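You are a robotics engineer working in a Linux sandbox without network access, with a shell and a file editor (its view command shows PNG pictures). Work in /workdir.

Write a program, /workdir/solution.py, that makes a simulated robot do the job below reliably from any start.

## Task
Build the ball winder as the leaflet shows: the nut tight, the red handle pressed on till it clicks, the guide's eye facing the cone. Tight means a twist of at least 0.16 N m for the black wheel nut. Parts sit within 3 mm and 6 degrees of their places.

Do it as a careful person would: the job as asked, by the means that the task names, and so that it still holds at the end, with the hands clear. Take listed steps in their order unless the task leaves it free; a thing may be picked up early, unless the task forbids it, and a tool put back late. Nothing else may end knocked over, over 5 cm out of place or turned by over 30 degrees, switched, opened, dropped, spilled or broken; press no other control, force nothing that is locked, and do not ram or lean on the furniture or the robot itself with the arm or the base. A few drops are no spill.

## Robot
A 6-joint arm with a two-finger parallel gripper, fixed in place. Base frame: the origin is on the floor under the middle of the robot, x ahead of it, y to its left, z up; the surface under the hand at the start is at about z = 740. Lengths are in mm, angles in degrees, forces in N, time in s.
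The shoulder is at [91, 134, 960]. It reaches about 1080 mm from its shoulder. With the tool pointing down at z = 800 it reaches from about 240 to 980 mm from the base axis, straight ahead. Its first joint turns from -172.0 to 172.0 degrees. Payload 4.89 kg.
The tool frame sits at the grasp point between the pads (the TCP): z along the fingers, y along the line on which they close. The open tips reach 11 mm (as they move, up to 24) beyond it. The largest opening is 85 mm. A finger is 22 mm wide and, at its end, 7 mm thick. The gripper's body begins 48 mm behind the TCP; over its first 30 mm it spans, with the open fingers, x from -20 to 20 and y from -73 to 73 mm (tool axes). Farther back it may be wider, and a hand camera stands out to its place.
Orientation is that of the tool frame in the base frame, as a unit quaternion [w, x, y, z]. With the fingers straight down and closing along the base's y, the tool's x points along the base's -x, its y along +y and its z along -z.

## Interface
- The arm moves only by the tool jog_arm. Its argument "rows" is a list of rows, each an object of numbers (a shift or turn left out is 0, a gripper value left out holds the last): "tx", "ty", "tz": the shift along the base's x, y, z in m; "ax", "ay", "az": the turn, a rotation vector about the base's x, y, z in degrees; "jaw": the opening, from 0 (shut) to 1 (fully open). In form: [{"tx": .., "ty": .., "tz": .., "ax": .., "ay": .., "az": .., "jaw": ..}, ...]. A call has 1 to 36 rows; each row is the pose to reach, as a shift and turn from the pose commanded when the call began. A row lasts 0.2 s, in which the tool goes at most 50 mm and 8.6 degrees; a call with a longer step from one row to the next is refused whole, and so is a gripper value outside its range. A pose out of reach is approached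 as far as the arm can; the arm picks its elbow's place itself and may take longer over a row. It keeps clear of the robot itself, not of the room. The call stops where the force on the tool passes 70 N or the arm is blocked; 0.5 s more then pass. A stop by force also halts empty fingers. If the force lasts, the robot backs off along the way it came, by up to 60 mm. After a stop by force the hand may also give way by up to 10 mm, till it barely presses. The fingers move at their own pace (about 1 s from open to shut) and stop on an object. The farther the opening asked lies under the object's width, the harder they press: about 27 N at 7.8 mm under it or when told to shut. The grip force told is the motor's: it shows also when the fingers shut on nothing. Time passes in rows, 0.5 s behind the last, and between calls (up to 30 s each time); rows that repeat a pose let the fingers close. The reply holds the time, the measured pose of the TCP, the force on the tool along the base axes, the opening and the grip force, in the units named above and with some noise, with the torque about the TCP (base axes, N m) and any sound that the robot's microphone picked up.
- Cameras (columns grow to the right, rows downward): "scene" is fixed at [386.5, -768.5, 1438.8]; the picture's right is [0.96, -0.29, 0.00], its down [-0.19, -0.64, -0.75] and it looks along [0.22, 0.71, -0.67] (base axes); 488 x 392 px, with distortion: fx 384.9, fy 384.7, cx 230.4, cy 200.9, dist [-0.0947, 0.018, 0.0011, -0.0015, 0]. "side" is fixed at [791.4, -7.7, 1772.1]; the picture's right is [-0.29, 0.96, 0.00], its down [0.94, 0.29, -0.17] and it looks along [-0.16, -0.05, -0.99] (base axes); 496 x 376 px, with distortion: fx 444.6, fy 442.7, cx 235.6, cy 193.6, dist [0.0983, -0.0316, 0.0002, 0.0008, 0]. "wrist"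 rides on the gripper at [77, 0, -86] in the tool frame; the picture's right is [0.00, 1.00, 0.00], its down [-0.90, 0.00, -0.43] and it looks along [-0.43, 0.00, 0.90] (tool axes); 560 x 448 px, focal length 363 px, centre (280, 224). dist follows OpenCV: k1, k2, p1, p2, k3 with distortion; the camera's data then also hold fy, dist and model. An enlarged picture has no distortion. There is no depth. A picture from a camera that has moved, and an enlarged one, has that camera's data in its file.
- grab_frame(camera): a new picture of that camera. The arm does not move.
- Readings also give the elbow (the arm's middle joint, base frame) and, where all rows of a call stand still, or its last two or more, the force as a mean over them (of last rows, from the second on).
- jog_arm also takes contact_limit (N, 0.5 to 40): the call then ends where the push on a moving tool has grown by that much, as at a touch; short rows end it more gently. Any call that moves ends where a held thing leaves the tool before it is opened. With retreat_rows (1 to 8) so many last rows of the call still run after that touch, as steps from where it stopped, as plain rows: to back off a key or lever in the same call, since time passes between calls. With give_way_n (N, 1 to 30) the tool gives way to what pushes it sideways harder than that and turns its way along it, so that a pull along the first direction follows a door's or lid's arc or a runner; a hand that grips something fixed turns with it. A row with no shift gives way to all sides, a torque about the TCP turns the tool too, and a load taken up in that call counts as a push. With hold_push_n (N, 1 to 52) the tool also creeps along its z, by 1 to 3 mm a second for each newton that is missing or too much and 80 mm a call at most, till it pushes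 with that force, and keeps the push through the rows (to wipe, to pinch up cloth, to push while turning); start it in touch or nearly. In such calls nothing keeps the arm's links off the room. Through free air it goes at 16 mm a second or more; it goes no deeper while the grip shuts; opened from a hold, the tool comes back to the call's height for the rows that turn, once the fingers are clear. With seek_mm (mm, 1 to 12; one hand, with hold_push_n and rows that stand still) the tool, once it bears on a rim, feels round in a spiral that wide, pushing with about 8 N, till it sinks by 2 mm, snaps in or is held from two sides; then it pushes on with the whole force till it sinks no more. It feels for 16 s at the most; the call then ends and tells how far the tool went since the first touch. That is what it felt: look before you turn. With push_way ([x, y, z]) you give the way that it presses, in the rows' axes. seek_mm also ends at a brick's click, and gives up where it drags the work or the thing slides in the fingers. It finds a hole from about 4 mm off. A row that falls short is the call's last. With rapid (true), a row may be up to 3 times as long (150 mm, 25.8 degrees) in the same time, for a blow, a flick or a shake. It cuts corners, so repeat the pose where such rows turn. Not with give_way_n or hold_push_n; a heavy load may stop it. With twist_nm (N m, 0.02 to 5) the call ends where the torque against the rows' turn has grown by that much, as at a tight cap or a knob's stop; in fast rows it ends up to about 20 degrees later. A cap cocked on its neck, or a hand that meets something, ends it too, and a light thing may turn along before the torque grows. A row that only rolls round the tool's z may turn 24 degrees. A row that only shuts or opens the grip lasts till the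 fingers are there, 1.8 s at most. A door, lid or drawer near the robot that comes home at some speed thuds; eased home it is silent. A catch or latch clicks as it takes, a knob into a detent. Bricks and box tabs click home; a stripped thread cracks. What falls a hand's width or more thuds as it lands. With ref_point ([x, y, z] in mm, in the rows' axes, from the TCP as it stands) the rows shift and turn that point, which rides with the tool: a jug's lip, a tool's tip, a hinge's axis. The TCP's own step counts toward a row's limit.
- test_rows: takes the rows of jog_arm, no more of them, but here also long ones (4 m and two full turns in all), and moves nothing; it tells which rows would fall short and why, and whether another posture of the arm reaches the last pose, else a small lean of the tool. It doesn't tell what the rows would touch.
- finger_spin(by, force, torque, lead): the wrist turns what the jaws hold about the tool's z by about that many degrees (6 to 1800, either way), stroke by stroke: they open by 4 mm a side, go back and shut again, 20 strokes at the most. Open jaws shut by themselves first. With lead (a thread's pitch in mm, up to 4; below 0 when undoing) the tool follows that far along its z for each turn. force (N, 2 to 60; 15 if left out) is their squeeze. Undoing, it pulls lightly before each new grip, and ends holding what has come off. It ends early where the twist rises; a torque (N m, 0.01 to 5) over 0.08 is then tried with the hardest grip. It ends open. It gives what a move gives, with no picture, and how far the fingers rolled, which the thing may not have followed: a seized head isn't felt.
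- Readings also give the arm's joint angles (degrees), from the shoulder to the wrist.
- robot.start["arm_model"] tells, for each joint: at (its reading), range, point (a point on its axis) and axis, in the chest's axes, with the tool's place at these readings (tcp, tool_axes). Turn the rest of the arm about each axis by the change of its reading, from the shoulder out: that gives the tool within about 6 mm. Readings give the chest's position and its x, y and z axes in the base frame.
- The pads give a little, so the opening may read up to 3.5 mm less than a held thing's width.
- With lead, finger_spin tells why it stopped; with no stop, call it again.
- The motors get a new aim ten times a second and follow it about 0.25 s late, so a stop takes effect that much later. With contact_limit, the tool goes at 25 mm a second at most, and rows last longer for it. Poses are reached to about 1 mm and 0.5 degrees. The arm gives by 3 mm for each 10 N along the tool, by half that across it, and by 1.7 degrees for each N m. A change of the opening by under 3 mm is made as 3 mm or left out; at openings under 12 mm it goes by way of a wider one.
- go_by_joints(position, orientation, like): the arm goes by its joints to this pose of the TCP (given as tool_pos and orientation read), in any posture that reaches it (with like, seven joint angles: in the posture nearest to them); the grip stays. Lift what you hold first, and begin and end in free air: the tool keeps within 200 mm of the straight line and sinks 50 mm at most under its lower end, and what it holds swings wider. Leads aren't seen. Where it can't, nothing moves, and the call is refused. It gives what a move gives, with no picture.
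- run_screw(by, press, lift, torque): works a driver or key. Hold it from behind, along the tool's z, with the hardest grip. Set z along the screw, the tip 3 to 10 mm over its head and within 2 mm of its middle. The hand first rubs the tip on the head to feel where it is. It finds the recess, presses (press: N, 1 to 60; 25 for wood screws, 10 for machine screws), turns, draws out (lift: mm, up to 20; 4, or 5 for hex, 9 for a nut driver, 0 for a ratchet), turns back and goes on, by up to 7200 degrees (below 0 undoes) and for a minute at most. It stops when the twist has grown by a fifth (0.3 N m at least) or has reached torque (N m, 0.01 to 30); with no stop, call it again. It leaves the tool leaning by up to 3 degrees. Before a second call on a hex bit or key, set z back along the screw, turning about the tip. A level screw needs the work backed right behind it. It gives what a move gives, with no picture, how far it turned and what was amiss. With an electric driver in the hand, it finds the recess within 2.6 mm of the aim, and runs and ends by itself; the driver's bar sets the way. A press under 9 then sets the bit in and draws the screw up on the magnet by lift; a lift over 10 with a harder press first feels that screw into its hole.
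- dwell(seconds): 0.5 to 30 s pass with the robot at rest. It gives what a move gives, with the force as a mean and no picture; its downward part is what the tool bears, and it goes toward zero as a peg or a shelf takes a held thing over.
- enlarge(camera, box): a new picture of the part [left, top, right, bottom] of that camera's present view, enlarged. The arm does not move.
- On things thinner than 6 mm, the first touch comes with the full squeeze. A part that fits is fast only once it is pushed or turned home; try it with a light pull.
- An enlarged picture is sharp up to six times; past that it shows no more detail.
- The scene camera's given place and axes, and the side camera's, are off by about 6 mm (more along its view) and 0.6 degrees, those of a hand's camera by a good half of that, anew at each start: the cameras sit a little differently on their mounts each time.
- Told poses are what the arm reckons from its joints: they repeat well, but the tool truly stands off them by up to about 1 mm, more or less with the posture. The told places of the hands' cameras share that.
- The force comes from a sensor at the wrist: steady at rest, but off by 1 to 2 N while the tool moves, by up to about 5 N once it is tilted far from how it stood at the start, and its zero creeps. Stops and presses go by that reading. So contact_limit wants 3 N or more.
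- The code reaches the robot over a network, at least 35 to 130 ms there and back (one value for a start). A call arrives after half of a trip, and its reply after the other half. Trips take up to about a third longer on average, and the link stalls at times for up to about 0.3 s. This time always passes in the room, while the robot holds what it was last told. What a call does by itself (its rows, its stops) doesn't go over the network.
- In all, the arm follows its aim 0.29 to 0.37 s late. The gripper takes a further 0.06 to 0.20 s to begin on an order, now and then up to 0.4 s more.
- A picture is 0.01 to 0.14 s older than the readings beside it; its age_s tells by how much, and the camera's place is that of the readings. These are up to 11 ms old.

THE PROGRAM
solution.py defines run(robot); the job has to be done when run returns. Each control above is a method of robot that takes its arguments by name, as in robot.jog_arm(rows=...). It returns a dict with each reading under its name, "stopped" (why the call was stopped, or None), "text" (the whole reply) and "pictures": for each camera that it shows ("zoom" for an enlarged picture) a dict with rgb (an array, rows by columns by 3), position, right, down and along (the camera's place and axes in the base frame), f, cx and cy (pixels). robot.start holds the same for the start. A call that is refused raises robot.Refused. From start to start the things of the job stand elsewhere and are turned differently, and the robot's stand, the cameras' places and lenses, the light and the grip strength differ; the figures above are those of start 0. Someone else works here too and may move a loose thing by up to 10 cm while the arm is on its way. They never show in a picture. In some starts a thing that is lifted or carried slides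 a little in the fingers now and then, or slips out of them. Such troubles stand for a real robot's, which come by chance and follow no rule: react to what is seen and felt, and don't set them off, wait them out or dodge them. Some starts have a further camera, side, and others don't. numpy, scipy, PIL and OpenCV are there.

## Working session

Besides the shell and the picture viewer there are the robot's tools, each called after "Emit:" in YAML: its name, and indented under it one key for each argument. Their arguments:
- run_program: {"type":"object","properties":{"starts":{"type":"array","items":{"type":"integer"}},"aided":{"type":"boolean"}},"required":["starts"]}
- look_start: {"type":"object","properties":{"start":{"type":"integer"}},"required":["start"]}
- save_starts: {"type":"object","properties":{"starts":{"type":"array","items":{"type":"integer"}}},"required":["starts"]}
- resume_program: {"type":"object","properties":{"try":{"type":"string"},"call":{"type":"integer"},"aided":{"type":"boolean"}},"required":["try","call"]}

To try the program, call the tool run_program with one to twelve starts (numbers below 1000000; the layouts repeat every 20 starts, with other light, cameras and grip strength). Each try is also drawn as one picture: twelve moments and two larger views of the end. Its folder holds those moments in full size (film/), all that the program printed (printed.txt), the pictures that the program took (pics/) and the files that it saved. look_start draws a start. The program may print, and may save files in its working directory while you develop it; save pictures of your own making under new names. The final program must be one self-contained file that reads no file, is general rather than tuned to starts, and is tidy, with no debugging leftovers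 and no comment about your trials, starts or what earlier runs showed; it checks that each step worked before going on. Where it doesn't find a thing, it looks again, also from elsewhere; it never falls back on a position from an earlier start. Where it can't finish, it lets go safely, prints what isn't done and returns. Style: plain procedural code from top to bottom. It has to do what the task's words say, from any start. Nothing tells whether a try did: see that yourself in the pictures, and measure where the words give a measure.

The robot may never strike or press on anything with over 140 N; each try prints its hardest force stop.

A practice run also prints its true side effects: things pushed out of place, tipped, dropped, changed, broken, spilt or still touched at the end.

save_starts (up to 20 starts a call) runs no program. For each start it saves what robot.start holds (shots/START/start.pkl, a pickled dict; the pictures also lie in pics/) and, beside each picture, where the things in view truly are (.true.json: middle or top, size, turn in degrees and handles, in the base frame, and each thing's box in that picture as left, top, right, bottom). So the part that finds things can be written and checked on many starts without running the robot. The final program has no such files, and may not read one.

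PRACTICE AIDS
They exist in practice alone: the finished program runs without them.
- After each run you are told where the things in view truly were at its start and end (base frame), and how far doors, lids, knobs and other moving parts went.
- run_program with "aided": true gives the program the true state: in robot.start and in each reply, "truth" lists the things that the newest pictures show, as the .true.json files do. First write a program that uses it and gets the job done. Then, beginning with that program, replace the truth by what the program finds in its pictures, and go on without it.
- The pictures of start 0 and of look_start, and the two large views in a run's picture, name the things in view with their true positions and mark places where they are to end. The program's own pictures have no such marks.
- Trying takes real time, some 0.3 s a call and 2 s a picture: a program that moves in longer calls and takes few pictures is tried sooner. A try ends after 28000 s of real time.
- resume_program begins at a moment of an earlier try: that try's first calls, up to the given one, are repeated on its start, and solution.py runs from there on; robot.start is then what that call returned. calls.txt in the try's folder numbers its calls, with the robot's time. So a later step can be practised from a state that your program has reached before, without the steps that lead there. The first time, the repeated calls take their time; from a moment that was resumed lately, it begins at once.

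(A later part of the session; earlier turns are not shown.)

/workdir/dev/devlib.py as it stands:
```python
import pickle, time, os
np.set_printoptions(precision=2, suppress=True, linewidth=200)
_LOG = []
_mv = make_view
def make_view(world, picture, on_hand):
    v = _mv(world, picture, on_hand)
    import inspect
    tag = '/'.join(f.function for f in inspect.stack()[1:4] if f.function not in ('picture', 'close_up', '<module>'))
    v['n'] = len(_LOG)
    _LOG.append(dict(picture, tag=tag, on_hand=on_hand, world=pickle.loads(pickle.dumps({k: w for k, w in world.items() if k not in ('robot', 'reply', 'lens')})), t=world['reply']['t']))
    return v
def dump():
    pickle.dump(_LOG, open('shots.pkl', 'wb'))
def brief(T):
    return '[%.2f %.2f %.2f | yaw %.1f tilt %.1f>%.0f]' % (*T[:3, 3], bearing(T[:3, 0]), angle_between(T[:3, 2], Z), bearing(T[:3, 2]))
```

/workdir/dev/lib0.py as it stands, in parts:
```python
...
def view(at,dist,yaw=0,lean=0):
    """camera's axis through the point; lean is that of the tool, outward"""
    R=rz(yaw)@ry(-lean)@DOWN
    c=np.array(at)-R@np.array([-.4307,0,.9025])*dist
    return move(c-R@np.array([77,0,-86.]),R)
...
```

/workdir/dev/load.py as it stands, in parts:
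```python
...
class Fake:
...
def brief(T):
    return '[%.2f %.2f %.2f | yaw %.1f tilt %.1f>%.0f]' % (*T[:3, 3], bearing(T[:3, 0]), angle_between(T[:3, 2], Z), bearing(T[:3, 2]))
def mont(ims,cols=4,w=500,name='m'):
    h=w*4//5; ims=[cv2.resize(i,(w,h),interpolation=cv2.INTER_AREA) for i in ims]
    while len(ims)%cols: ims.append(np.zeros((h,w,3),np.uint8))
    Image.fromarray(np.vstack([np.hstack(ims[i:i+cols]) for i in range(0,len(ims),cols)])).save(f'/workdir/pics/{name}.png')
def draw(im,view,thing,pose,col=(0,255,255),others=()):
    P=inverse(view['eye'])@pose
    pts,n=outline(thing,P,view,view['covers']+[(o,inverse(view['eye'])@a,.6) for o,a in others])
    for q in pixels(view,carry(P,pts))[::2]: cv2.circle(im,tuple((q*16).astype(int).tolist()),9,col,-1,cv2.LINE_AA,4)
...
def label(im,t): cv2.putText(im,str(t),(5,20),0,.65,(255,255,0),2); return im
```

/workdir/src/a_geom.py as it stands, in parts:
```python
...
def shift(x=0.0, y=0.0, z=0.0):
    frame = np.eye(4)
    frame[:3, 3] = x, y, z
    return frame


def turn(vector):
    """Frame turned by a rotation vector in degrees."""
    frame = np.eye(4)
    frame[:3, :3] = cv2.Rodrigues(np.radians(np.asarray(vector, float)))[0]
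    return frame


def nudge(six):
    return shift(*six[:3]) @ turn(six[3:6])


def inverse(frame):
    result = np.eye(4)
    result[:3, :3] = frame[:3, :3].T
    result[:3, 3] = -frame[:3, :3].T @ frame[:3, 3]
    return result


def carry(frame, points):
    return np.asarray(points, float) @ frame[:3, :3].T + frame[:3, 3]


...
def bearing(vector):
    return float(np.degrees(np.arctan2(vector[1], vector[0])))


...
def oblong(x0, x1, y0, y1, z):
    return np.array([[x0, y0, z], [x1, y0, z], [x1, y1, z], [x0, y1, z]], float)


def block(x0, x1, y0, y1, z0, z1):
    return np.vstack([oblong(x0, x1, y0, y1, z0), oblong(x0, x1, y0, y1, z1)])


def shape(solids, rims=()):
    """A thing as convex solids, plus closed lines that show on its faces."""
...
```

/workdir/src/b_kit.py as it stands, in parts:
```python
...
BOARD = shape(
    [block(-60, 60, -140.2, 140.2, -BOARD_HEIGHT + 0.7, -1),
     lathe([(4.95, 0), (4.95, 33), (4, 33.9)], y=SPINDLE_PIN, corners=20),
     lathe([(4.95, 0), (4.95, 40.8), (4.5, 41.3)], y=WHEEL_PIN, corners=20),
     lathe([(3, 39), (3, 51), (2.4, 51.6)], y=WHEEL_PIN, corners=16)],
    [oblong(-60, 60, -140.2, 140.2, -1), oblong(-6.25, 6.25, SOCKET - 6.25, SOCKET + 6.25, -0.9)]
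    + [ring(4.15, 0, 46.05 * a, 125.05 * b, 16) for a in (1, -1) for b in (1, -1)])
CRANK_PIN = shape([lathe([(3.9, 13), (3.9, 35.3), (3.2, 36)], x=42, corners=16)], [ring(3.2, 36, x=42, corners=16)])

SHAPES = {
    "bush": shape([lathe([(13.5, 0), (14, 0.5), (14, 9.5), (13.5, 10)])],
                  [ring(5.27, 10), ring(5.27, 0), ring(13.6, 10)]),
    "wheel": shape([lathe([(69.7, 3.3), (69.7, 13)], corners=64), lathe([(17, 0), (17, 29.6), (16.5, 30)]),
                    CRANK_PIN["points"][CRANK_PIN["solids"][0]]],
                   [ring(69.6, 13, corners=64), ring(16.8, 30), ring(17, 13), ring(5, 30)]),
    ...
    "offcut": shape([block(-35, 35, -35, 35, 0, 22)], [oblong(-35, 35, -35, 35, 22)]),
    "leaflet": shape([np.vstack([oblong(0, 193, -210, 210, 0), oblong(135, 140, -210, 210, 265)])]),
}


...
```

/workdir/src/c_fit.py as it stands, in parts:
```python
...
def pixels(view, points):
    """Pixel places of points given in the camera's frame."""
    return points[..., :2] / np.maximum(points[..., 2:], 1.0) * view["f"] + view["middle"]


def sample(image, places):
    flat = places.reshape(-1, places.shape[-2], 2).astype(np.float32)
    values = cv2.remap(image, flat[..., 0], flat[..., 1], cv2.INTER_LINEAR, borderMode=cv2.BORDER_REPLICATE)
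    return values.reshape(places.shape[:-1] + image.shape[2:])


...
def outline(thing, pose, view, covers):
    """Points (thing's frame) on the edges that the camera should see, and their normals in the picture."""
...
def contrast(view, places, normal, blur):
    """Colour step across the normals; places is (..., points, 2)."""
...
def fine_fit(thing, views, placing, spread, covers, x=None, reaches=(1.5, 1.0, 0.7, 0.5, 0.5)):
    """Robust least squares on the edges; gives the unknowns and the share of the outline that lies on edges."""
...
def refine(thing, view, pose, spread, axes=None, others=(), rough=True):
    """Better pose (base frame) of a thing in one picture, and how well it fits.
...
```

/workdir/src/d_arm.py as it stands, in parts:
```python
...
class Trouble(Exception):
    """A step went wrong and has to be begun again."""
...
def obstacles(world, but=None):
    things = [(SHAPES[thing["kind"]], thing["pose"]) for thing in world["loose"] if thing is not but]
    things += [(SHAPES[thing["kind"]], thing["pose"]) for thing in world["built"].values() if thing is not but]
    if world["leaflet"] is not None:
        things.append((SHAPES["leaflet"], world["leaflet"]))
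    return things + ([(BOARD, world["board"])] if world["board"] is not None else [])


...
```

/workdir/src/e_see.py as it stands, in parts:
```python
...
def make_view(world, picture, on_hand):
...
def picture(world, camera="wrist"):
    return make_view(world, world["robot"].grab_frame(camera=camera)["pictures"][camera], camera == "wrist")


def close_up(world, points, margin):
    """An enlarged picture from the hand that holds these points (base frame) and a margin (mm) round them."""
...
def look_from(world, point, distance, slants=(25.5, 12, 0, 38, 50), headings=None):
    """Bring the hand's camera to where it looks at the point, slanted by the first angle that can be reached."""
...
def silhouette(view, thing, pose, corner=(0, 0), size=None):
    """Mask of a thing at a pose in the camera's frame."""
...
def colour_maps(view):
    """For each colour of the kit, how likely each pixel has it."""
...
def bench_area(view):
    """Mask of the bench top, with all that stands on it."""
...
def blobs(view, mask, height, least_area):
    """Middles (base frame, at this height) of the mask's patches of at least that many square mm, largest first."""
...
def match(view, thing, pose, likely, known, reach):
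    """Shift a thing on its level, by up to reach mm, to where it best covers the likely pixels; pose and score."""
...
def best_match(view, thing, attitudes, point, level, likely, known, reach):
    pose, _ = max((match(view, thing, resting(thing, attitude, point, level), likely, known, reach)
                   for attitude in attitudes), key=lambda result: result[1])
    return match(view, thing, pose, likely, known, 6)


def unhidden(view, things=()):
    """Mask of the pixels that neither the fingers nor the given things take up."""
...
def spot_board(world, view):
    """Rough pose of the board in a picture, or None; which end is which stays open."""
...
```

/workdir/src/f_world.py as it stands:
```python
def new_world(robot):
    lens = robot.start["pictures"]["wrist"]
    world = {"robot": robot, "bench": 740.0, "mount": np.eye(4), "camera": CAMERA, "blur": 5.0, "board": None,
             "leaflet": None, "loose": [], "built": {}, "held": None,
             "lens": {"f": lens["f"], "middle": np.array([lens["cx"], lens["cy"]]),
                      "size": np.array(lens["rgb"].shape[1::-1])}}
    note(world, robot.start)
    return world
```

View /workdir/pics/m.png

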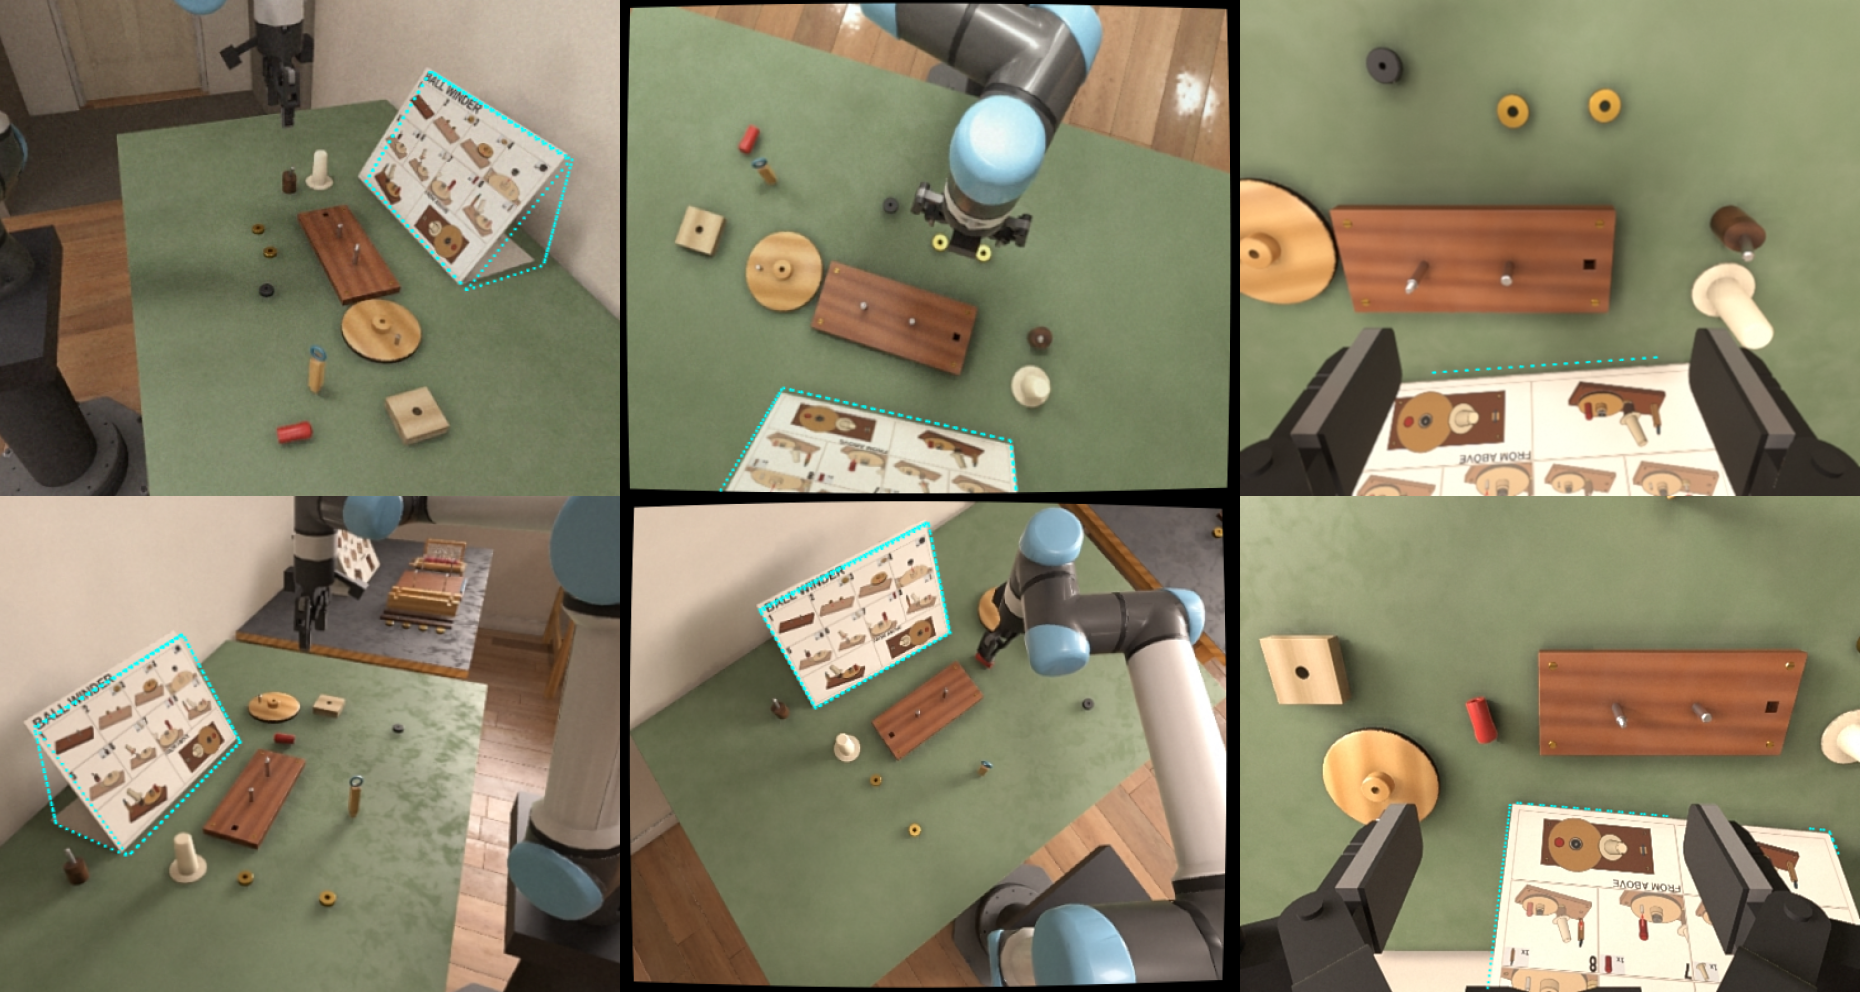

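```bash
cd /workdir; python3 - <<'E'
import re
s=open('src/b_kit.py').read()
s=s.replace('''    "leaflet": shape([np.vstack([oblong(0, 193, -210, 210, 0), oblong(135, 140, -210, 210, 265)])]),
}
''','''}
LEAFLET = shape([np.vstack([oblong(0, 3, -210, 210, 0), oblong(132, 135, -210, 210, 265)])])
LEAFLET_ROOM = shape([np.vstack([oblong(-4, 195, -215, 215, 0), oblong(128, 145, -215, 215, 270)]),
                      block(205, 600, -900, 900, 0, 1200)])
UNSEEN = shape([block(-1500, 1500, -1500, 1500, 0, 280)])
''')
s=s.replace('''CRANK_PIN = shape(''','''FITTINGS = shape([BOARD["points"][span] for span in BOARD["solids"][1:]], [BOARD["points"][BOARD["rims"][1]]])
CRANK_PIN = shape(''')
open('src/b_kit.py','w').write(s)
s=open('src/d_arm.py').read()
s=s.replace('''    if world["leaflet"] is not None:
        things.append((SHAPES["leaflet"], world["leaflet"]))
''','''    things.append((UNSEEN, shift(z=world["bench"])) if world["leaflet"] is None else (LEAFLET_ROOM, world["leaflet"]))
''')
open('src/d_arm.py','w').write(s)
s=open('src/e_see.py').read()
s+='''def spot_leaflet(world, view):
    """Rough pose of the leaflet, which stands facing the board, or None."""
    known = unhidden(view, [(BOARD, world["board"])])
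    likely = colour_maps(view)["cream"] + colour_maps(view)["pine"] + colour_maps(view)["beech"]
    side = 3 + 2 * int(view["f"] * 25 / (view["eye"][2, 3] - world["bench"]))
    results = []
    for side in (1, -1):
        heading = bearing(side * world["board"][:3, 0])
        for distance in (180, 260):
            point = carry(world["board"], side * distance * X)
            results.append(best_match(view, LEAFLET, [turn((heading + a) * Z) for a in range(-12, 13, 4)], point,
                                      world["bench"], 1 - colour_maps(view)["bench"], known, 120))
    return max(results, key=lambda result: result[1])


'''
open('src/e_see.py','w').write(s)
E
cat > dev/o_leaf.py <<'E'
exec(open('/workdir/dev/load.py').read())
ims=[]
for s in range(20):
    d=pickle.load(open(f'shots/{s}/start.pkl','rb')); w=new_world(Fake(d)); t=time.time()
    out=[]
    for cam in ('scene','side'):
        v=make_view(w,d['pictures'][cam],False); im=v['rgb'].copy()
        w['board']=spot_board(w,v)
        P,sc=spot_leaflet(w,v)
        out.append((brief(P)[:34],round(sc,2)))
        draw(im,v,LEAFLET,P)
        if cam=='scene': ims.append(label(im,s))
    print(s,out,round(time.time()-t,1))
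mont(ims,5,390)
E
python3 dev/o_leaf.py
```

```text
0 [('[877.47 -9.29 740.00 | yaw 8.0 til', 0.4), ('[878.89 -25.04 740.00 | yaw 12.0 t', 0.82)] 1.1
1 [('[939.51 50.23 740.00 | yaw -8.0 ti', 0.37), ('[928.25 58.93 740.00 | yaw -8.0 ti', 0.52)] 0.9
2 [('[982.28 -86.77 740.00 | yaw 12.0 t', 0.43), ('[1004.71 9.69 740.00 | yaw -4.0 ti', 0.5)] 1.0
3 [('[901.01 112.29 740.00 | yaw -8.0 t', 0.39), ('[902.71 71.80 740.00 | yaw 0.0 til', 0.55)] 0.8
4 [('[918.22 74.00 740.00 | yaw -4.0 ti', 0.39), ('[925.88 40.48 740.00 | yaw 4.0 til', 0.63)] 0.9
5 [('[914.30 200.77 740.00 | yaw -12.0 ', 0.39), ('[942.53 86.67 740.00 | yaw 0.0 til', 0.52)] 0.9
6 [('[851.34 -33.22 740.00 | yaw -8.0 t', 0.39), ('[822.00 -26.63 740.00 | yaw -4.0 t', 0.54)] 0.8
7 [('[814.18 84.21 740.00 | yaw -12.0 t', 0.42), ('[870.58 11.36 740.00 | yaw 0.0 til', 0.58)] 0.9
8 [('[890.79 -90.51 740.00 | yaw -4.0 t', 0.53), ('[865.49 -76.22 740.00 | yaw -4.0 t', 0.52)] 0.8
9 [('[909.35 126.23 740.00 | yaw -4.0 t', 0.41), ('[956.09 70.38 740.00 | yaw 8.0 til', 0.94)] 1.0
10 [('[800.70 38.19 740.00 | yaw 8.0 til', 0.39), ('[804.58 42.60 740.00 | yaw 8.0 til', 0.6)] 0.9
11 [('[939.32 -12.93 740.00 | yaw 0.0 ti', 0.35), ('[919.01 21.13 740.00 | yaw -12.0 t', 0.47)] 1.1
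12 [('[926.28 142.73 740.00 | yaw -12.0 ', 0.54), ('[952.19 107.51 740.00 | yaw -4.0 t', 0.64)] 1.0
13 [('[933.52 6.84 740.00 | yaw -8.0 til', 0.35), ('[908.30 -24.40 740.00 | yaw 0.0 ti', 0.56)] 1.0
14 [('[361.08 873.19 740.00 | yaw 30.0 t', 0.51), ('[451.43 849.83 740.00 | yaw 44.0 t', 0.55)] 1.0
15 [('[852.00 -146.59 740.00 | yaw 0.0 t', 0.32), ('[815.86 -136.05 740.00 | yaw 8.0 t', 0.54)] 1.1
16 [('[900.60 86.92 740.00 | yaw -12.0 t', 0.48), ('[930.39 45.50 740.00 | yaw 0.0 til', 0.48)] 1.0
17 [('[836.98 8.66 740.00 | yaw 4.0 tilt', 0.42), ('[842.90 31.85 740.00 | yaw -4.0 ti', 0.56)] 0.9
18 [('[840.13 19.97 740.00 | yaw -8.0 ti', 0.44), ('[872.71 -44.20 740.00 | yaw 4.0 ti', 0.51)] 1.0
19 [('[996.12 -42.46 740.00 | yaw 12.0 t', 0.43), ('[997.61 -44.30 740.00 | yaw 8.0 ti', 0.56)] 0.8
```

View /workdir/pics/m.png

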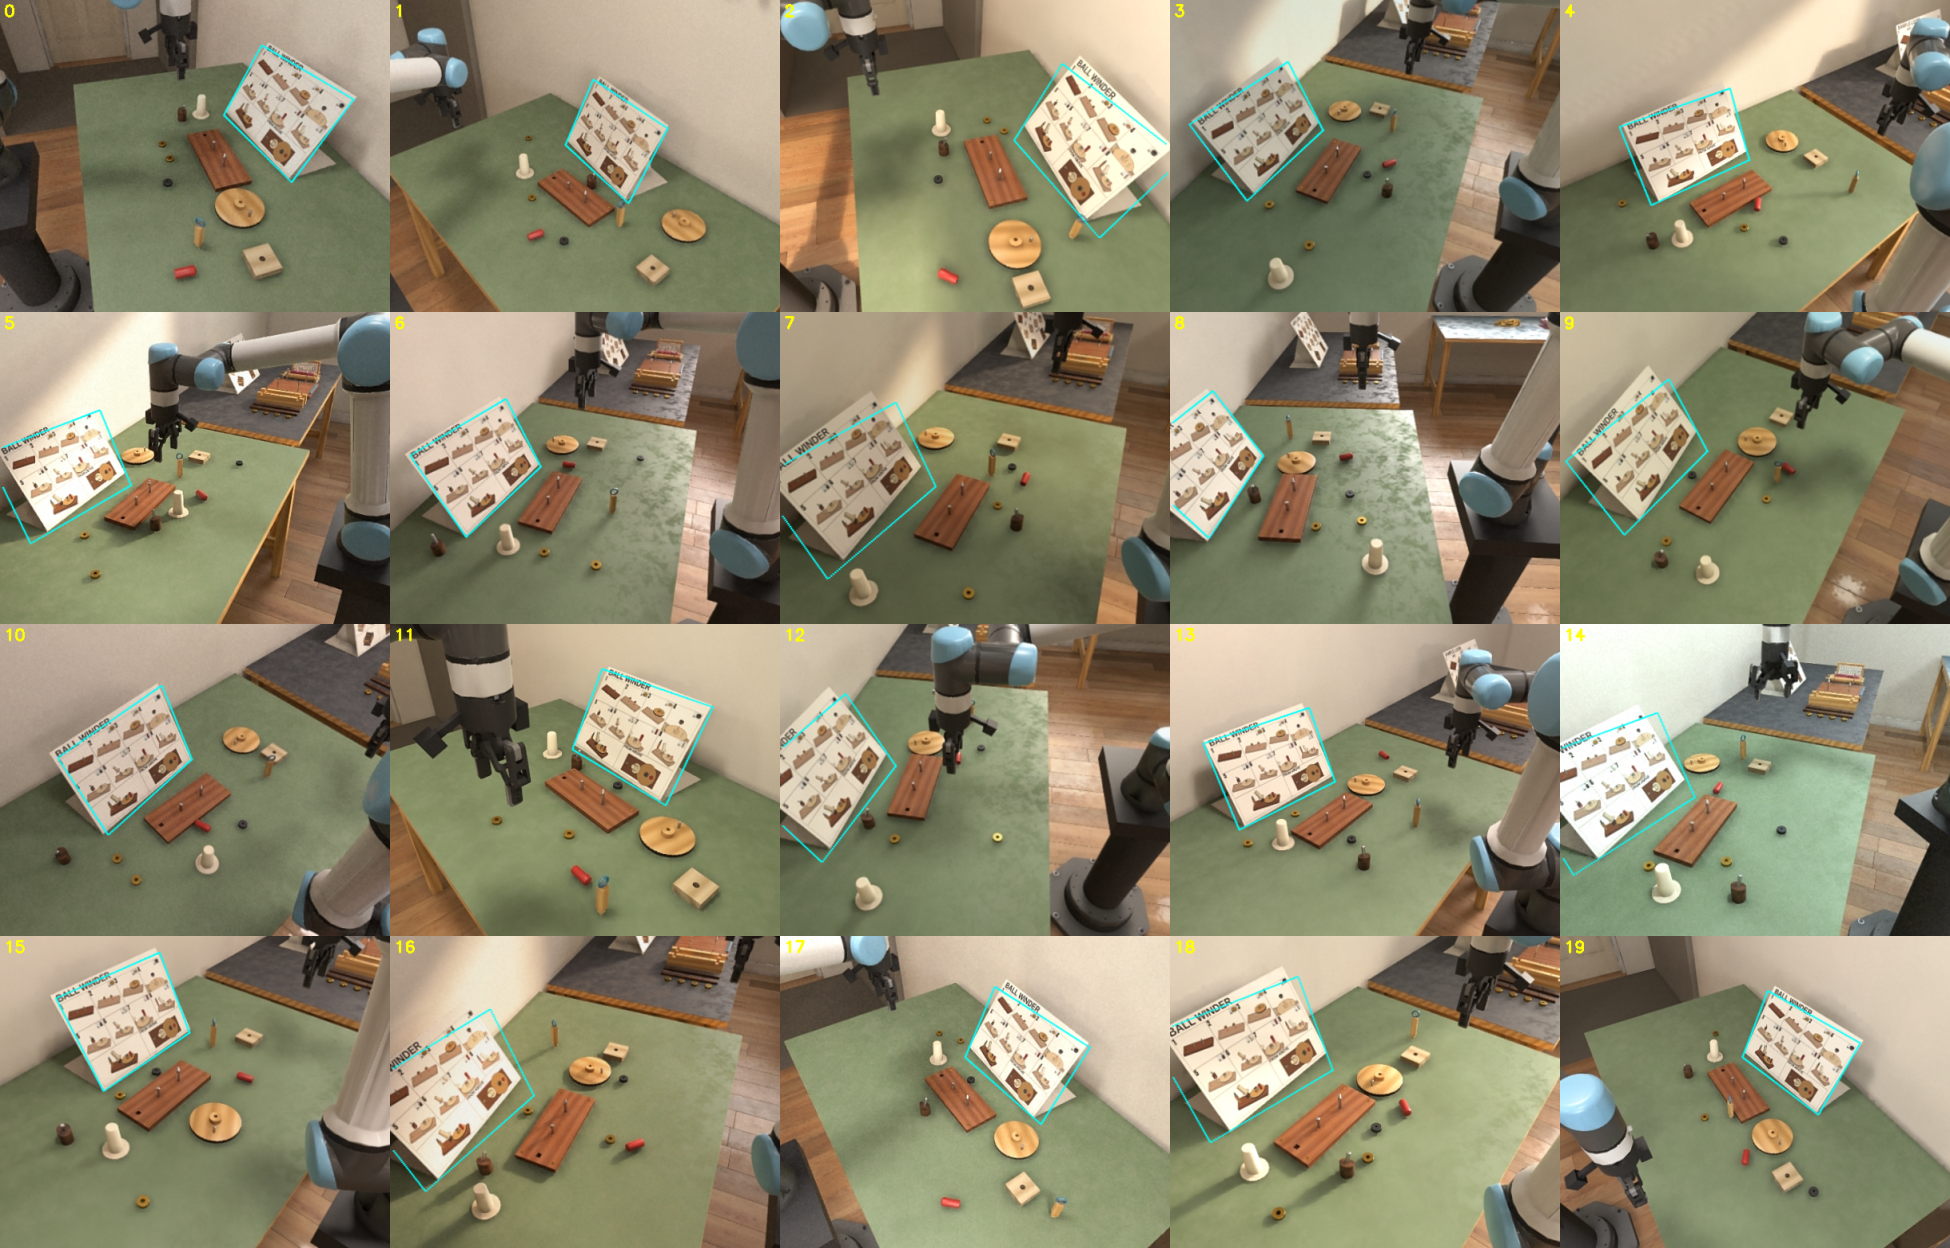

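```bash
cd /workdir; python3 - <<'E'
s=open('src/e_see.py').read()
s=s[:s.index('def spot_leaflet')]
s+='''def spot_leaflet(world, view):
    """Pose of the leaflet, which stands facing the board, or None.  Goes by its lower edge and its sides."""
    slope = np.array([132, 0, 265]) / 296.0
    edge = [(y * Y, slope) for y in np.linspace(-200, 200, 21)]
    edge += [(210 * side * Y + up * slope, -side * Y) for side in (1, -1) for up in np.linspace(10, 130, 7)]
    probes = np.array([[point + sign * gap * inward for point, inward in edge for gap in (4, 12, 30)] for sign in (1, -1)])
    probes[1, :, 2] = np.maximum(probes[1, :, 2], 0)
    known = np.pad(unhidden(view, [(BOARD, world["board"])])[1:-1, 1:-1], 1)
    green = colour_maps(view)["bench"]
    draws = np.random.default_rng(0).uniform(-1, 1, (2500, 3))
    draws[0] = 0
    best, most = None, 0.45
    for side in (0, 180):
        pose = shift(z=world["bench"] - world["board"][2, 3]) @ world["board"] @ turn(side * Z) @ shift(200)
        for spread in ((140, 200, 15), (30, 40, 6), (8, 10, 2)):
            poses = np.array([pose @ shift(x, y) @ turn(a * Z) for x, y, a in draws * spread])
            seen = inverse(view["eye"]) @ poses
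            inner, outer = (pixels(view, np.einsum("hij,nj->hni", seen[:, :3, :3], points) + seen[:, None, :3, 3])
                            for points in probes)
            scores = (sample((1 - green) * known, inner) * sample(green * known, outer)).mean(1)
            pose = poses[scores.argmax()]
        if scores.max() > most:
            best, most = pose, scores.max()
    return best, most


'''
open('src/e_see.py','w').write(s)
E
cat > dev/o_leaf.py <<'E'
exec(open('/workdir/dev/load.py').read())
ims=[]
for s in range(20):
    d=pickle.load(open(f'shots/{s}/start.pkl','rb')); w=new_world(Fake(d)); t=time.time()
    out=[]
    for cam in ('scene','side'):
        v=make_view(w,d['pictures'][cam],False); im=v['rgb'].copy()
        w['board']=spot_board(w,v)
        P,sc=spot_leaflet(w,v)
        out.append((P is not None and brief(P)[:34],round(float(sc),2)))
        if P is not None: draw(im,v,LEAFLET,P)
        if cam=='scene': ims.append(label(im,s))
    print(s,out,round(time.time()-t,1))
mont(ims,5,390)
E
python3 dev/o_leaf.py
```

```text
0 [('[880.39 7.90 740.00 | yaw 5.6 tilt', 0.78), ('[900.41 -8.14 740.00 | yaw 5.2 til', 0.93)] 1.7
1 [('[949.38 68.65 740.00 | yaw -10.7 t', 0.77), ('[951.14 64.57 740.00 | yaw -11.5 t', 0.91)] 1.6
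2 [('[1003.02 -36.77 740.00 | yaw 1.6 t', 0.81), ('[1019.85 -6.27 740.00 | yaw 1.0 ti', 0.93)] 1.6
3 [('[914.22 83.98 740.00 | yaw -1.9 ti', 0.8), ('[910.72 74.88 740.00 | yaw -1.9 ti', 0.96)] 1.6
4 [('[936.38 48.03 740.00 | yaw 3.6 til', 0.84), ('[928.74 39.78 740.00 | yaw 4.1 til', 0.95)] 1.6
5 [('[943.47 146.60 740.00 | yaw -1.6 t', 0.77), ('[958.29 95.11 740.00 | yaw -1.3 ti', 0.91)] 1.6
6 [('[854.97 -39.50 740.00 | yaw -5.9 t', 0.79), ('[841.52 -29.13 740.00 | yaw -6.8 t', 0.92)] 1.6
7 [('[858.20 24.80 740.00 | yaw 0.9 til', 0.82), ('[872.73 9.44 740.00 | yaw 1.1 tilt', 0.93)] 1.7
8 [('[887.48 -91.88 740.00 | yaw -3.6 t', 0.77), ('[871.39 -75.79 740.00 | yaw -4.6 t', 0.92)] 1.7
9 [('[947.10 66.83 740.00 | yaw 9.0 til', 0.81), ('[959.71 69.09 740.00 | yaw 8.9 til', 0.98)] 1.7
10 [('[804.14 45.12 740.00 | yaw 6.3 til', 0.83), ('[807.86 45.44 740.00 | yaw 6.8 til', 0.95)] 1.7
11 [('[946.22 -0.37 740.00 | yaw -2.4 ti', 0.8), ('[943.19 -1.86 740.00 | yaw -3.5 ti', 0.99)] 1.7
12 [('[948.70 95.27 740.00 | yaw -4.4 ti', 0.81), ('[960.55 107.86 740.00 | yaw -3.5 t', 0.92)] 1.8
13 [('[943.54 -14.23 740.00 | yaw -3.0 t', 0.8), ('[918.66 -17.92 740.00 | yaw -2.5 t', 0.95)] 1.7
14 [('[429.51 851.07 740.00 | yaw 44.8 t', 0.82), ('[454.86 850.46 740.00 | yaw 45.0 t', 0.96)] 1.7
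15 [('[852.29 -159.21 740.00 | yaw 1.2 t', 0.78), ('[834.08 -115.67 740.00 | yaw 0.8 t', 0.99)] 1.8
16 [('[933.63 42.36 740.00 | yaw -0.6 ti', 0.8), ('[939.36 43.78 740.00 | yaw -0.5 ti', 0.89)] 1.7
17 [('[856.54 45.31 740.00 | yaw -3.4 ti', 0.79), ('[844.27 31.35 740.00 | yaw -4.0 ti', 0.99)] 1.9
18 [('[869.04 -31.31 740.00 | yaw 3.7 ti', 0.84), ('[876.06 -44.95 740.00 | yaw 3.4 ti', 0.93)] 2.0
19 [('[1003.09 -23.46 740.00 | yaw 8.5 t', 0.8), ('[1002.66 -45.28 740.00 | yaw 8.5 t', 0.95)] 2.1
```

```bash
cd /workdir; python3 - <<'E'
s=open('src/e_see.py').read()
s=s.replace("    return best, most\n","    return best\n")
open('src/e_see.py','w').write(s)
E
cat > src/f_find.py <<'E'
# ---------------------------------------------------------------- finding the things


def find_board(world):
    """Find the board and the leaflet from above; the fixed cameras tell where to look first."""
    points = [np.array([650 * np.cos(a), 650 * np.sin(a), world["bench"]]) for a in np.radians([0, 40, -40, 80, -80])]
    for camera in ("side", "scene"):
        if camera in world["robot"].start["pictures"]:
            pose = spot_board(world, picture(world, camera))
            if pose is not None:
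                points = [pose[:3, 3], pose[:3, 3] + 70 * pose[:3, 0], pose[:3, 3] - 70 * pose[:3, 0]] + points
    for point in points:
        if not look_from(world, point, 520, (12, 0, 25.5)):
            continue
        view = picture(world)
        pose = spot_board(world, view)
        if pose is None:
            continue
        zoom = close_up(world, carry(pose, BOARD["points"]), 15)
        pose = refine(BOARD, zoom, pose, (5, 5, 0, 0, 0, 2))[0]
        pose, quality = max((refine(FITTINGS, zoom, pose @ turn(end * Z), (1, 1, 0, 0, 0, 0.3)) for end in (0, 180)),
                            key=lambda result: result[1])
        if quality > 0.5:
            world["board"] = pose
            world["leaflet"] = spot_leaflet(world, view)
            if world["leaflet"] is not None:
                return
    raise Trouble("the board with its leaflet is not to be seen")


def measure_board(world):
    """Fit the board's place and the camera's seat on the hand to pictures from several sides."""
    board, views = world["board"], []
    pins = carry(board, FITTINGS["points"])
    for heading, distance in ((0, 300), (75, 260), (150, 330), (-150, 260), (-75, 330), (0, 190)):
        heading += bearing(board[:3, 3] - SHOULDER)
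        if look_from(world, carry(board, 10 * Y), distance, (25.5, 12), (heading, heading + 15, heading - 15)):
            views.append(picture(world))
    if len(views) < 3:
        raise Trouble("the board can't be seen from enough sides")

    def placing(x, view):
        return inverse(view["told"] @ nudge(x[:6])) @ board @ shift(*x[6:9]) @ turn(x[9] * Z)

    def covers(view):
        return view["covers"] + [(thing, inverse(view["eye"]) @ pose, 5.0) for thing, pose in in_the_way(world)]

    x, quality = fine_fit(BOARD, views, placing, np.array([4, 4, 4, 0.5, 0.5, 0.5, 5, 5, 0.5, 1]), covers,
                          reaches=(6, 5, 4, 3, 2, 1.5, 1, 0.7, 0.5, 0.5))
    world["log"] = (x, quality, len(views))
    if quality < 0.5:
        raise Trouble("the board's pictures don't agree")
    world["board"] = board @ shift(*x[6:9]) @ turn(x[9] * Z)
    world["mount"] = nudge(x[:6])
    world["camera"] = CAMERA @ world["mount"]
    world["blur"] = 2.5


def in_the_way(world, but=None):
    """Shapes and poses of the known things that may hide another."""
    things = [thing for thing in world["loose"] + list(world["built"].values()) if thing is not but]
    return [(SHAPES[thing["kind"]], thing["pose"]) for thing in things] + [(LEAFLET, world["leaflet"])]


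def missing(world):
    kinds = [kind for _, kind, _ in STEPS] + ["offcut"]
    for thing in world["loose"] + list(world["built"].values()) + ([world["held"]] if world["held"] else []):
        kinds.remove(thing["kind"])
    return kinds


def level_at(world, point):
    """Height of what a thing would lie on at this point."""
    x, y, _ = carry(inverse(world["board"]), point)
    if "wheel" in world["built"] and np.hypot(x, y - WHEEL_PIN) < 70:
        return world["built"]["wheel"]["pose"][2, 3] + 13
    return world["board"][2, 3] if abs(x) < 60 and abs(y) < 140 else world["bench"]


def likeness(view, kind):
    return sum(colour_maps(view)[colour] for colour in PARTS[kind]["colours"])


def attitudes(kind, rest, step):
    if PARTS[kind]["round"] and abs(rest[2, 2]) > 0.99:
        return [rest]
    return [turn(heading * Z) @ rest for heading in range(0, 360, step)]


def turn_wheel(view, pose, others):
    """The wheel's pose, turned so that its crank pin lies on the picture's edges."""
    covers = view["covers"] + [(other, inverse(view["eye"]) @ at, 0.6) for other, at in others]
    scores = []
    for angle in range(0, 360, 2):
        seen = inverse(view["eye"]) @ pose @ turn(angle * Z)
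        points, normal = outline(CRANK_PIN, seen, view, covers)
        blur = float(np.clip(round(0.6 * view["f"] / seen[2, 3]), 1, 6))
        power = contrast(view, pixels(view, carry(seen, points)), normal, blur) if len(points) > 12 else np.zeros(1)
        scores.append((power / (power + 20.0)).mean())
    return refine(CRANK_PIN, view, pose @ turn(2 * np.argmax(scores) * Z), (0.2, 0.2, 0, 0, 0, 1.5), pose, others)


def examine(world, kind, point, rests):
    """Pose of a part near this point, from a close picture, and how well it fits."""
    thing, level, others = SHAPES[kind], level_at(world, point), in_the_way(world)
    reach = thing["radius"] + 8
    view = close_up(world, point + block(-reach, reach, -reach, reach, 0, 0), 0)
    likely, known = likeness(view, kind), unhidden(view, others)
    best = (None, 0.0)
    for rest in rests:
        rough = [best_match(view, thing, [attitude], point, level, likely, known, 25)
                 for attitude in attitudes(kind, rest, 360 if kind == "wheel" else 20)]
        for pose, score in rough:
            if score > max(0.25, 0.8 * max(result[1] for result in rough)):
                pose, quality = refine(thing, view, pose, (2, 2, 0, 0, 0, 0 if len(rough) == 1 else 7), others=others)
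                best = max(best, (pose, quality), key=lambda result: result[1])
        if best[1] > 0.75:
            break
    if kind == "wheel" and best[0] is not None:
        pose, quality = turn_wheel(view, best[0], others)
        return pose, min(quality, best[1])
    return best


def take_stock(world):
    """Take a picture; forget the parts that are gone from their places and add those that are newly seen."""
    view = picture(world)
    for thing in list(world["loose"]):
        known = unhidden(view, in_the_way(world, thing))
        inside = silhouette(view, SHAPES[thing["kind"]], inverse(view["eye"]) @ thing["pose"])
        if in_frame(view, thing) and (inside * known).sum() > 0.85 * inside.sum():
            if match(view, SHAPES[thing["kind"]], thing["pose"], likeness(view, thing["kind"]), known, 5)[1] < 0.2:
                forget(world, thing)
    for kind in sorted(missing(world), key=lambda kind: -SHAPES[kind]["radius"]):
        thing, likely = SHAPES[kind], likeness(view, kind)
        known = unhidden(view, in_the_way(world))
        rests = PARTS[kind]["rests"][:None if kind in world["handled"] else 1]
        found = []
        for point in blobs(view, (likely > 0.5) * known * bench_area(view), world["bench"] + thing["middle"][2], 100)[:8]:
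            found.append(best_match(view, thing, [a for rest in rests for a in attitudes(kind, rest, 30)], point,
                                    level_at(world, point), likely, known, 0.6 * thing["radius"] + 8))
        for pose, score in sorted(found, key=lambda result: -result[1])[:3]:
            if score > 0.35 and in_frame(view, {"kind": kind, "pose": pose}):
                pose, quality = examine(world, kind, carry(pose, thing["middle"]), rests)
                trace("examined", kind, round(score, 2), round(quality, 2), pose)
                if quality > 0.5:
                    world["loose"].append({"kind": kind, "pose": pose})
                    break


def in_frame(view, thing):
    ahead = carry(inverse(view["eye"]) @ thing["pose"], SHAPES[thing["kind"]]["points"])
    place = pixels(view, ahead)
    return bool((ahead[:, 2] > 60).all() and ((place > 0) & (place < view["size"])).all(1).mean() > 0.9)


def forget(world, thing):
    world["loose"] = [other for other in world["loose"] if other is not thing]


def survey(world, first=()):
    """Look over the bench from above, from one place after the other, till all parts are known."""
    places = [(0, 0), (0, -300), (0, 300), (-220, -300), (-220, 300), (150, -330), (150, 330), (-250, 0), (80, 0),
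              (-100, -560), (-100, 560)]
    away = np.sign(world["board"][:3, 0] @ (world["board"][:3, 3] - SHOULDER))
    points = list(first) + [carry(world["board"], [away * x, y, -BOARD_HEIGHT]) for x, y in places]
    for slants, distance in (((0, 12, 25.5), 520), ((25.5, 12, 38), 400)):
        for count, point in enumerate(points):
            if not missing(world) or missing(world) == ["offcut"] and (count > 4 or slants[0]):
                return
            if look_from(world, point, distance, slants):
                take_stock(world)


E
git init -q 2>/dev/null; mv src/f_world.py src/y_world.py; sed -i 's/"held": None,/"held": None, "handled": set(),/' src/y_world.py
cat >> dev/devlib.py <<'E'

def trace(*a):
    print('   ', *[brief(x) if isinstance(x, np.ndarray) and x.shape == (4, 4) else (round(float(x), 2) if isinstance(x, (float, np.floating)) else x) for x in a], '#%d' % (len(_LOG) - 1))
E
cat >> dev/load.py <<'E'
def trace(*a):
    print('   ', *[brief(x) if isinstance(x, np.ndarray) and x.shape == (4, 4) else (round(float(x), 2) if isinstance(x, (float, np.floating)) else x) for x in a])
def shots(run):
    L=pickle.load(open(glob.glob(f'/workdir/runs/{run:03d}_*/shots.pkl')[0],'rb')); return L
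def view_of(p):
    w=dict(p['world']); w['lens']={'f':363.,'middle':np.array([280.,224.]),'size':np.array([560,448])}
    return make_view(w,p,p['on_hand']),w
E
cat > dev/t5.py <<'E'
def run(robot):
    world = new_world(robot)
    t0=time.time()
    try:
        find_board(world)
        trace('board', world['board'], 'leaflet', world['leaflet'])
        survey(world)
        trace('missing', missing(world))
        measure_board(world)
        trace('board', world['board'], world['log'])
        for t in world['loose']: trace(t['kind'], carry(t['pose'], SHAPES[t['kind']]['middle']), t['pose'])
    finally:
        dump()
        print('time', time.time()-t0, world['reply']['t'])
E
cat > dev/build.sh <<'E'
#!/bin/bash
cd /workdir; cat src/*.py dev/devlib.py "$@" > solution.py; python3 -c "import ast;ast.parse(open('solution.py').read())"
E
chmod +x dev/build.sh; dev/build.sh dev/t5.py
```

```text
(no output)
```

Emit:
run_program:
  starts: [0,4]

```text
start 0: the program ran to its end; ended at 50 s after 33 calls; force stops 0; side effects: none; picture: runs/008_start0/film.png
truly, at the start (base frame, mm): brass bush middle [578.0, 59.0, 745.0], turned 63.0 degrees; brass bush middle [583.0, -23.0, 745.0], turned -66.0 degrees; drive wheel middle [716.0, -284.0, 758.0], turned -77.0 degrees; slanted spindle head middle [692.0, 194.0, 776.0], turned 133.0 degrees; winding cone middle [774.0, 204.0, 783.0], turned -100.0 degrees; yarn guide middle [565.0, -362.0, 796.0], turned 37.0 degrees; black wheel nut middle [545.0, -132.0, 747.0], turned -123.0 degrees; red crank handle middle [509.0, -428.0, 752.0], turned -106.0 degrees; ball winder leaflet middle [991.0, -3.0, 873.0], turned -85.0 degrees
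truly, at the end (base frame, mm): brass bush middle [578.0, 59.0, 745.0], turned 63.0 degrees; brass bush middle [583.0, -23.0, 745.0], turned -66.0 degrees; drive wheel middle [716.0, -284.0, 758.0], turned -77.0 degrees; slanted spindle head middle [692.0, 194.0, 776.0], turned 133.0 degrees; winding cone middle [774.0, 204.0, 783.0], turned -100.0 degrees; yarn guide middle [565.0, -362.0, 796.0], turned 37.0 degrees; black wheel nut middle [545.0, -132.0, 747.0], turned -123.0 degrees; red crank handle middle [509.0, -428.0, 752.0], turned -106.0 degrees; ball winder leaflet middle [991.0, -3.0, 873.0], turned -85.0 degrees; drilled offcut middle [694.0, -455.0, 751.0], turned -90.0 degrees
    board [740.43 -66.96 757.30 | yaw -0.1 tilt 0.0>48] leaflet [903.10 -14.82 740.00 | yaw 5.0 tilt 0.0>48] #3
    examined wheel 0.58 0.51 [721.12 -284.50 740.00 | yaw -76.5 tilt 0.0>97] #5
    examined cone 0.67 0.7 [781.21 209.69 740.00 | yaw -0.0 tilt 0.0>175] #6
    examined nut 0.68 0.83 [549.55 -130.20 740.00 | yaw 0.0 tilt 0.0>17] #7
    examined bush 0.66 0.81 [582.59 62.47 740.00 | yaw -0.0 tilt 0.0>-32] #8
    examined bush 0.59 0.75 [587.44 -20.74 740.00 | yaw -0.0 tilt 0.0>-18] #9
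    examined guide 0.5 0.56 [568.86 -359.43 740.00 | yaw 35.0 tilt 0.0>178] #11
    examined offcut 0.75 0.55 [698.68 -453.65 740.00 | yaw 179.9 tilt 0.0>170] #12
    examined handle 0.79 1.0 [487.46 -423.28 751.03 | yaw -5.9 tilt 88.0>-6] #13
    examined spindle 0.67 0.75 [694.68 198.39 740.00 | yaw -49.7 tilt 0.0>-144] #15
    missing [] #15
    board [735.89 -64.95 757.39 | yaw -0.0 tilt 0.0>48] (array([ 1.18, -3.2 ,  5.84,  0.19,  0.09, -0.02, -4.54,  2.01,  0.09,  0.06]), 0.9177442528735632, 6) #21
    wheel [ 721.12 -284.5   758.  ] [721.12 -284.50 740.00 | yaw -76.5 tilt 0.0>97] #21
    cone [781.21 209.69 782.65] [781.21 209.69 740.00 | yaw -0.0 tilt 0.0>175] #21
    nut [ 549.55 -130.2   747.  ] [549.55 -130.20 740.00 | yaw 0.0 tilt 0.0>17] #21
    bush [582.59  62.47 745.  ] [582.59 62.47 740.00 | yaw -0.0 tilt 0.0>-32] #21
    bush [587.44 -20.74 745.  ] [587.44 -20.74 740.00 | yaw -0.0 tilt 0.0>-18] #21
    guide [ 568.86 -359.43  794.85] [568.86 -359.43 740.00 | yaw 35.0 tilt 0.0>178] #21
    offcut [ 698.68 -453.65  751.  ] [698.68 -453.65 740.00 | yaw 179.9 tilt 0.0>170] #21
    handle [ 512.71 -425.87  751.91] [487.46 -423.28 751.03 | yaw -5.9 tilt 88.0>-6] #21
    spindle [694.68 198.39 775.78] [694.68 198.39 740.00 | yaw -49.7 tilt 0.0>-144] #21
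time 40.626410245895386 49.8

start 4: the program ran to its end; ended at 57 s after 36 calls; force stops 0; side effects: none; picture: runs/008_start4/film.png
truly, at the start (base frame, mm): brass bush middle [990.0, 364.0, 745.0], turned -145.0 degrees; brass bush middle [651.0, 79.0, 745.0], turned 3.0 degrees; drive wheel middle [910.0, -320.0, 758.0], turned 157.0 degrees; slanted spindle head middle [774.0, 349.0, 776.0], turned -82.0 degrees; winding cone middle [739.0, 264.0, 783.0], turned -83.0 degrees; yarn guide middle [544.0, -335.0, 796.0], turned 32.0 degrees; black wheel nut middle [534.0, 8.0, 747.0], turned -105.0 degrees; red crank handle middle [697.0, -15.0, 752.0], turned -43.0 degrees; drilled offcut middle [744.0, -355.0, 751.0], turned -90.0 degrees
truly, at the end (base frame, mm): brass bush middle [990.0, 364.0, 745.0], turned -145.0 degrees; brass bush middle [651.0, 79.0, 745.0], turned 3.0 degrees; drive wheel middle [910.0, -320.0, 758.0], turned 157.0 degrees; slanted spindle head middle [774.0, 349.0, 776.0], turned -82.0 degrees; winding cone middle [739.0, 264.0, 783.0], turned -83.0 degrees; yarn guide middle [544.0, -335.0, 796.0], turned 32.0 degrees; black wheel nut middle [534.0, 8.0, 747.0], turned -105.0 degrees; red crank handle middle [697.0, -15.0, 752.0], turned -43.0 degrees; ball winder leaflet middle [1033.0, 53.0, 873.0], turned -86.0 degrees; drilled offcut middle [744.0, -355.0, 751.0], turned -90.0 degrees
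    board [780.61 29.71 757.30 | yaw 0.4 tilt 0.0>-68] leaflet [931.25 40.76 740.00 | yaw 4.4 tilt 0.0>-68] #3
    examined cone 0.8 0.81 [737.66 258.28 740.00 | yaw 0.0 tilt 0.0>-12] #5
    examined handle 0.75 0.89 [714.59 -39.36 751.03 | yaw 136.6 tilt 88.0>137] #6
    examined nut 0.68 0.8 [532.55 0.33 740.00 | yaw 0.0 tilt 0.0>2] #7
    examined bush 0.66 0.88 [649.88 72.18 740.00 | yaw -0.0 tilt 0.0>-24] #8
    examined wheel 0.6 0.58 [909.64 -326.52 740.00 | yaw 157.4 tilt 0.0>145] #10
    examined offcut 0.82 1.0 [743.61 -361.83 740.00 | yaw 0.2 tilt 0.0>-77] #11
    examined bush 0.52 0.18 [536.01 -346.79 740.00 | yaw 0.0 tilt 0.0>108] #12
    examined spindle 0.7 0.91 [777.53 343.23 740.00 | yaw 98.3 tilt 0.0>-100] #14
    examined bush 0.68 0.84 [993.95 359.06 740.00 | yaw 0.0 tilt 0.0>66] #15
    examined guide 0.36 0.8 [542.32 -342.26 740.00 | yaw -148.1 tilt 0.0>-105] #17
    missing [] #17
    board [783.84 34.20 757.32 | yaw 0.3 tilt 0.0>-68] (array([ 2.24,  3.7 ,  1.94, -0.15, -0.13, -0.07,  3.25,  4.47,  0.02, -0.12]), 0.8932178932178932, 6) #23
    cone [737.66 258.28 782.65] [737.66 258.28 740.00 | yaw 0.0 tilt 0.0>-12] #23
    handle [696.16 -21.91 751.91] [714.59 -39.36 751.03 | yaw 136.6 tilt 88.0>137] #23
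    nut [532.55   0.33 747.  ] [532.55 0.33 740.00 | yaw 0.0 tilt 0.0>2] #23
    bush [649.88  72.18 745.  ] [649.88 72.18 740.00 | yaw -0.0 tilt 0.0>-24] #23
    wheel [ 909.64 -326.52  758.  ] [909.64 -326.52 740.00 | yaw 157.4 tilt 0.0>145] #23
    offcut [ 743.61 -361.83  751.  ] [743.61 -361.83 740.00 | yaw 0.2 tilt 0.0>-77] #23
    spindle [777.53 343.23 775.78] [777.53 343.23 740.00 | yaw 98.3 tilt 0.0>-100] #23
    bush [993.95 359.06 745.  ] [993.95 359.06 740.00 | yaw 0.0 tilt 0.0>66] #23
    guide [ 542.32 -342.26  794.85] [542.32 -342.26 740.00 | yaw -148.1 tilt 0.0>-105] #23
time 42.80462694168091 56.9
```

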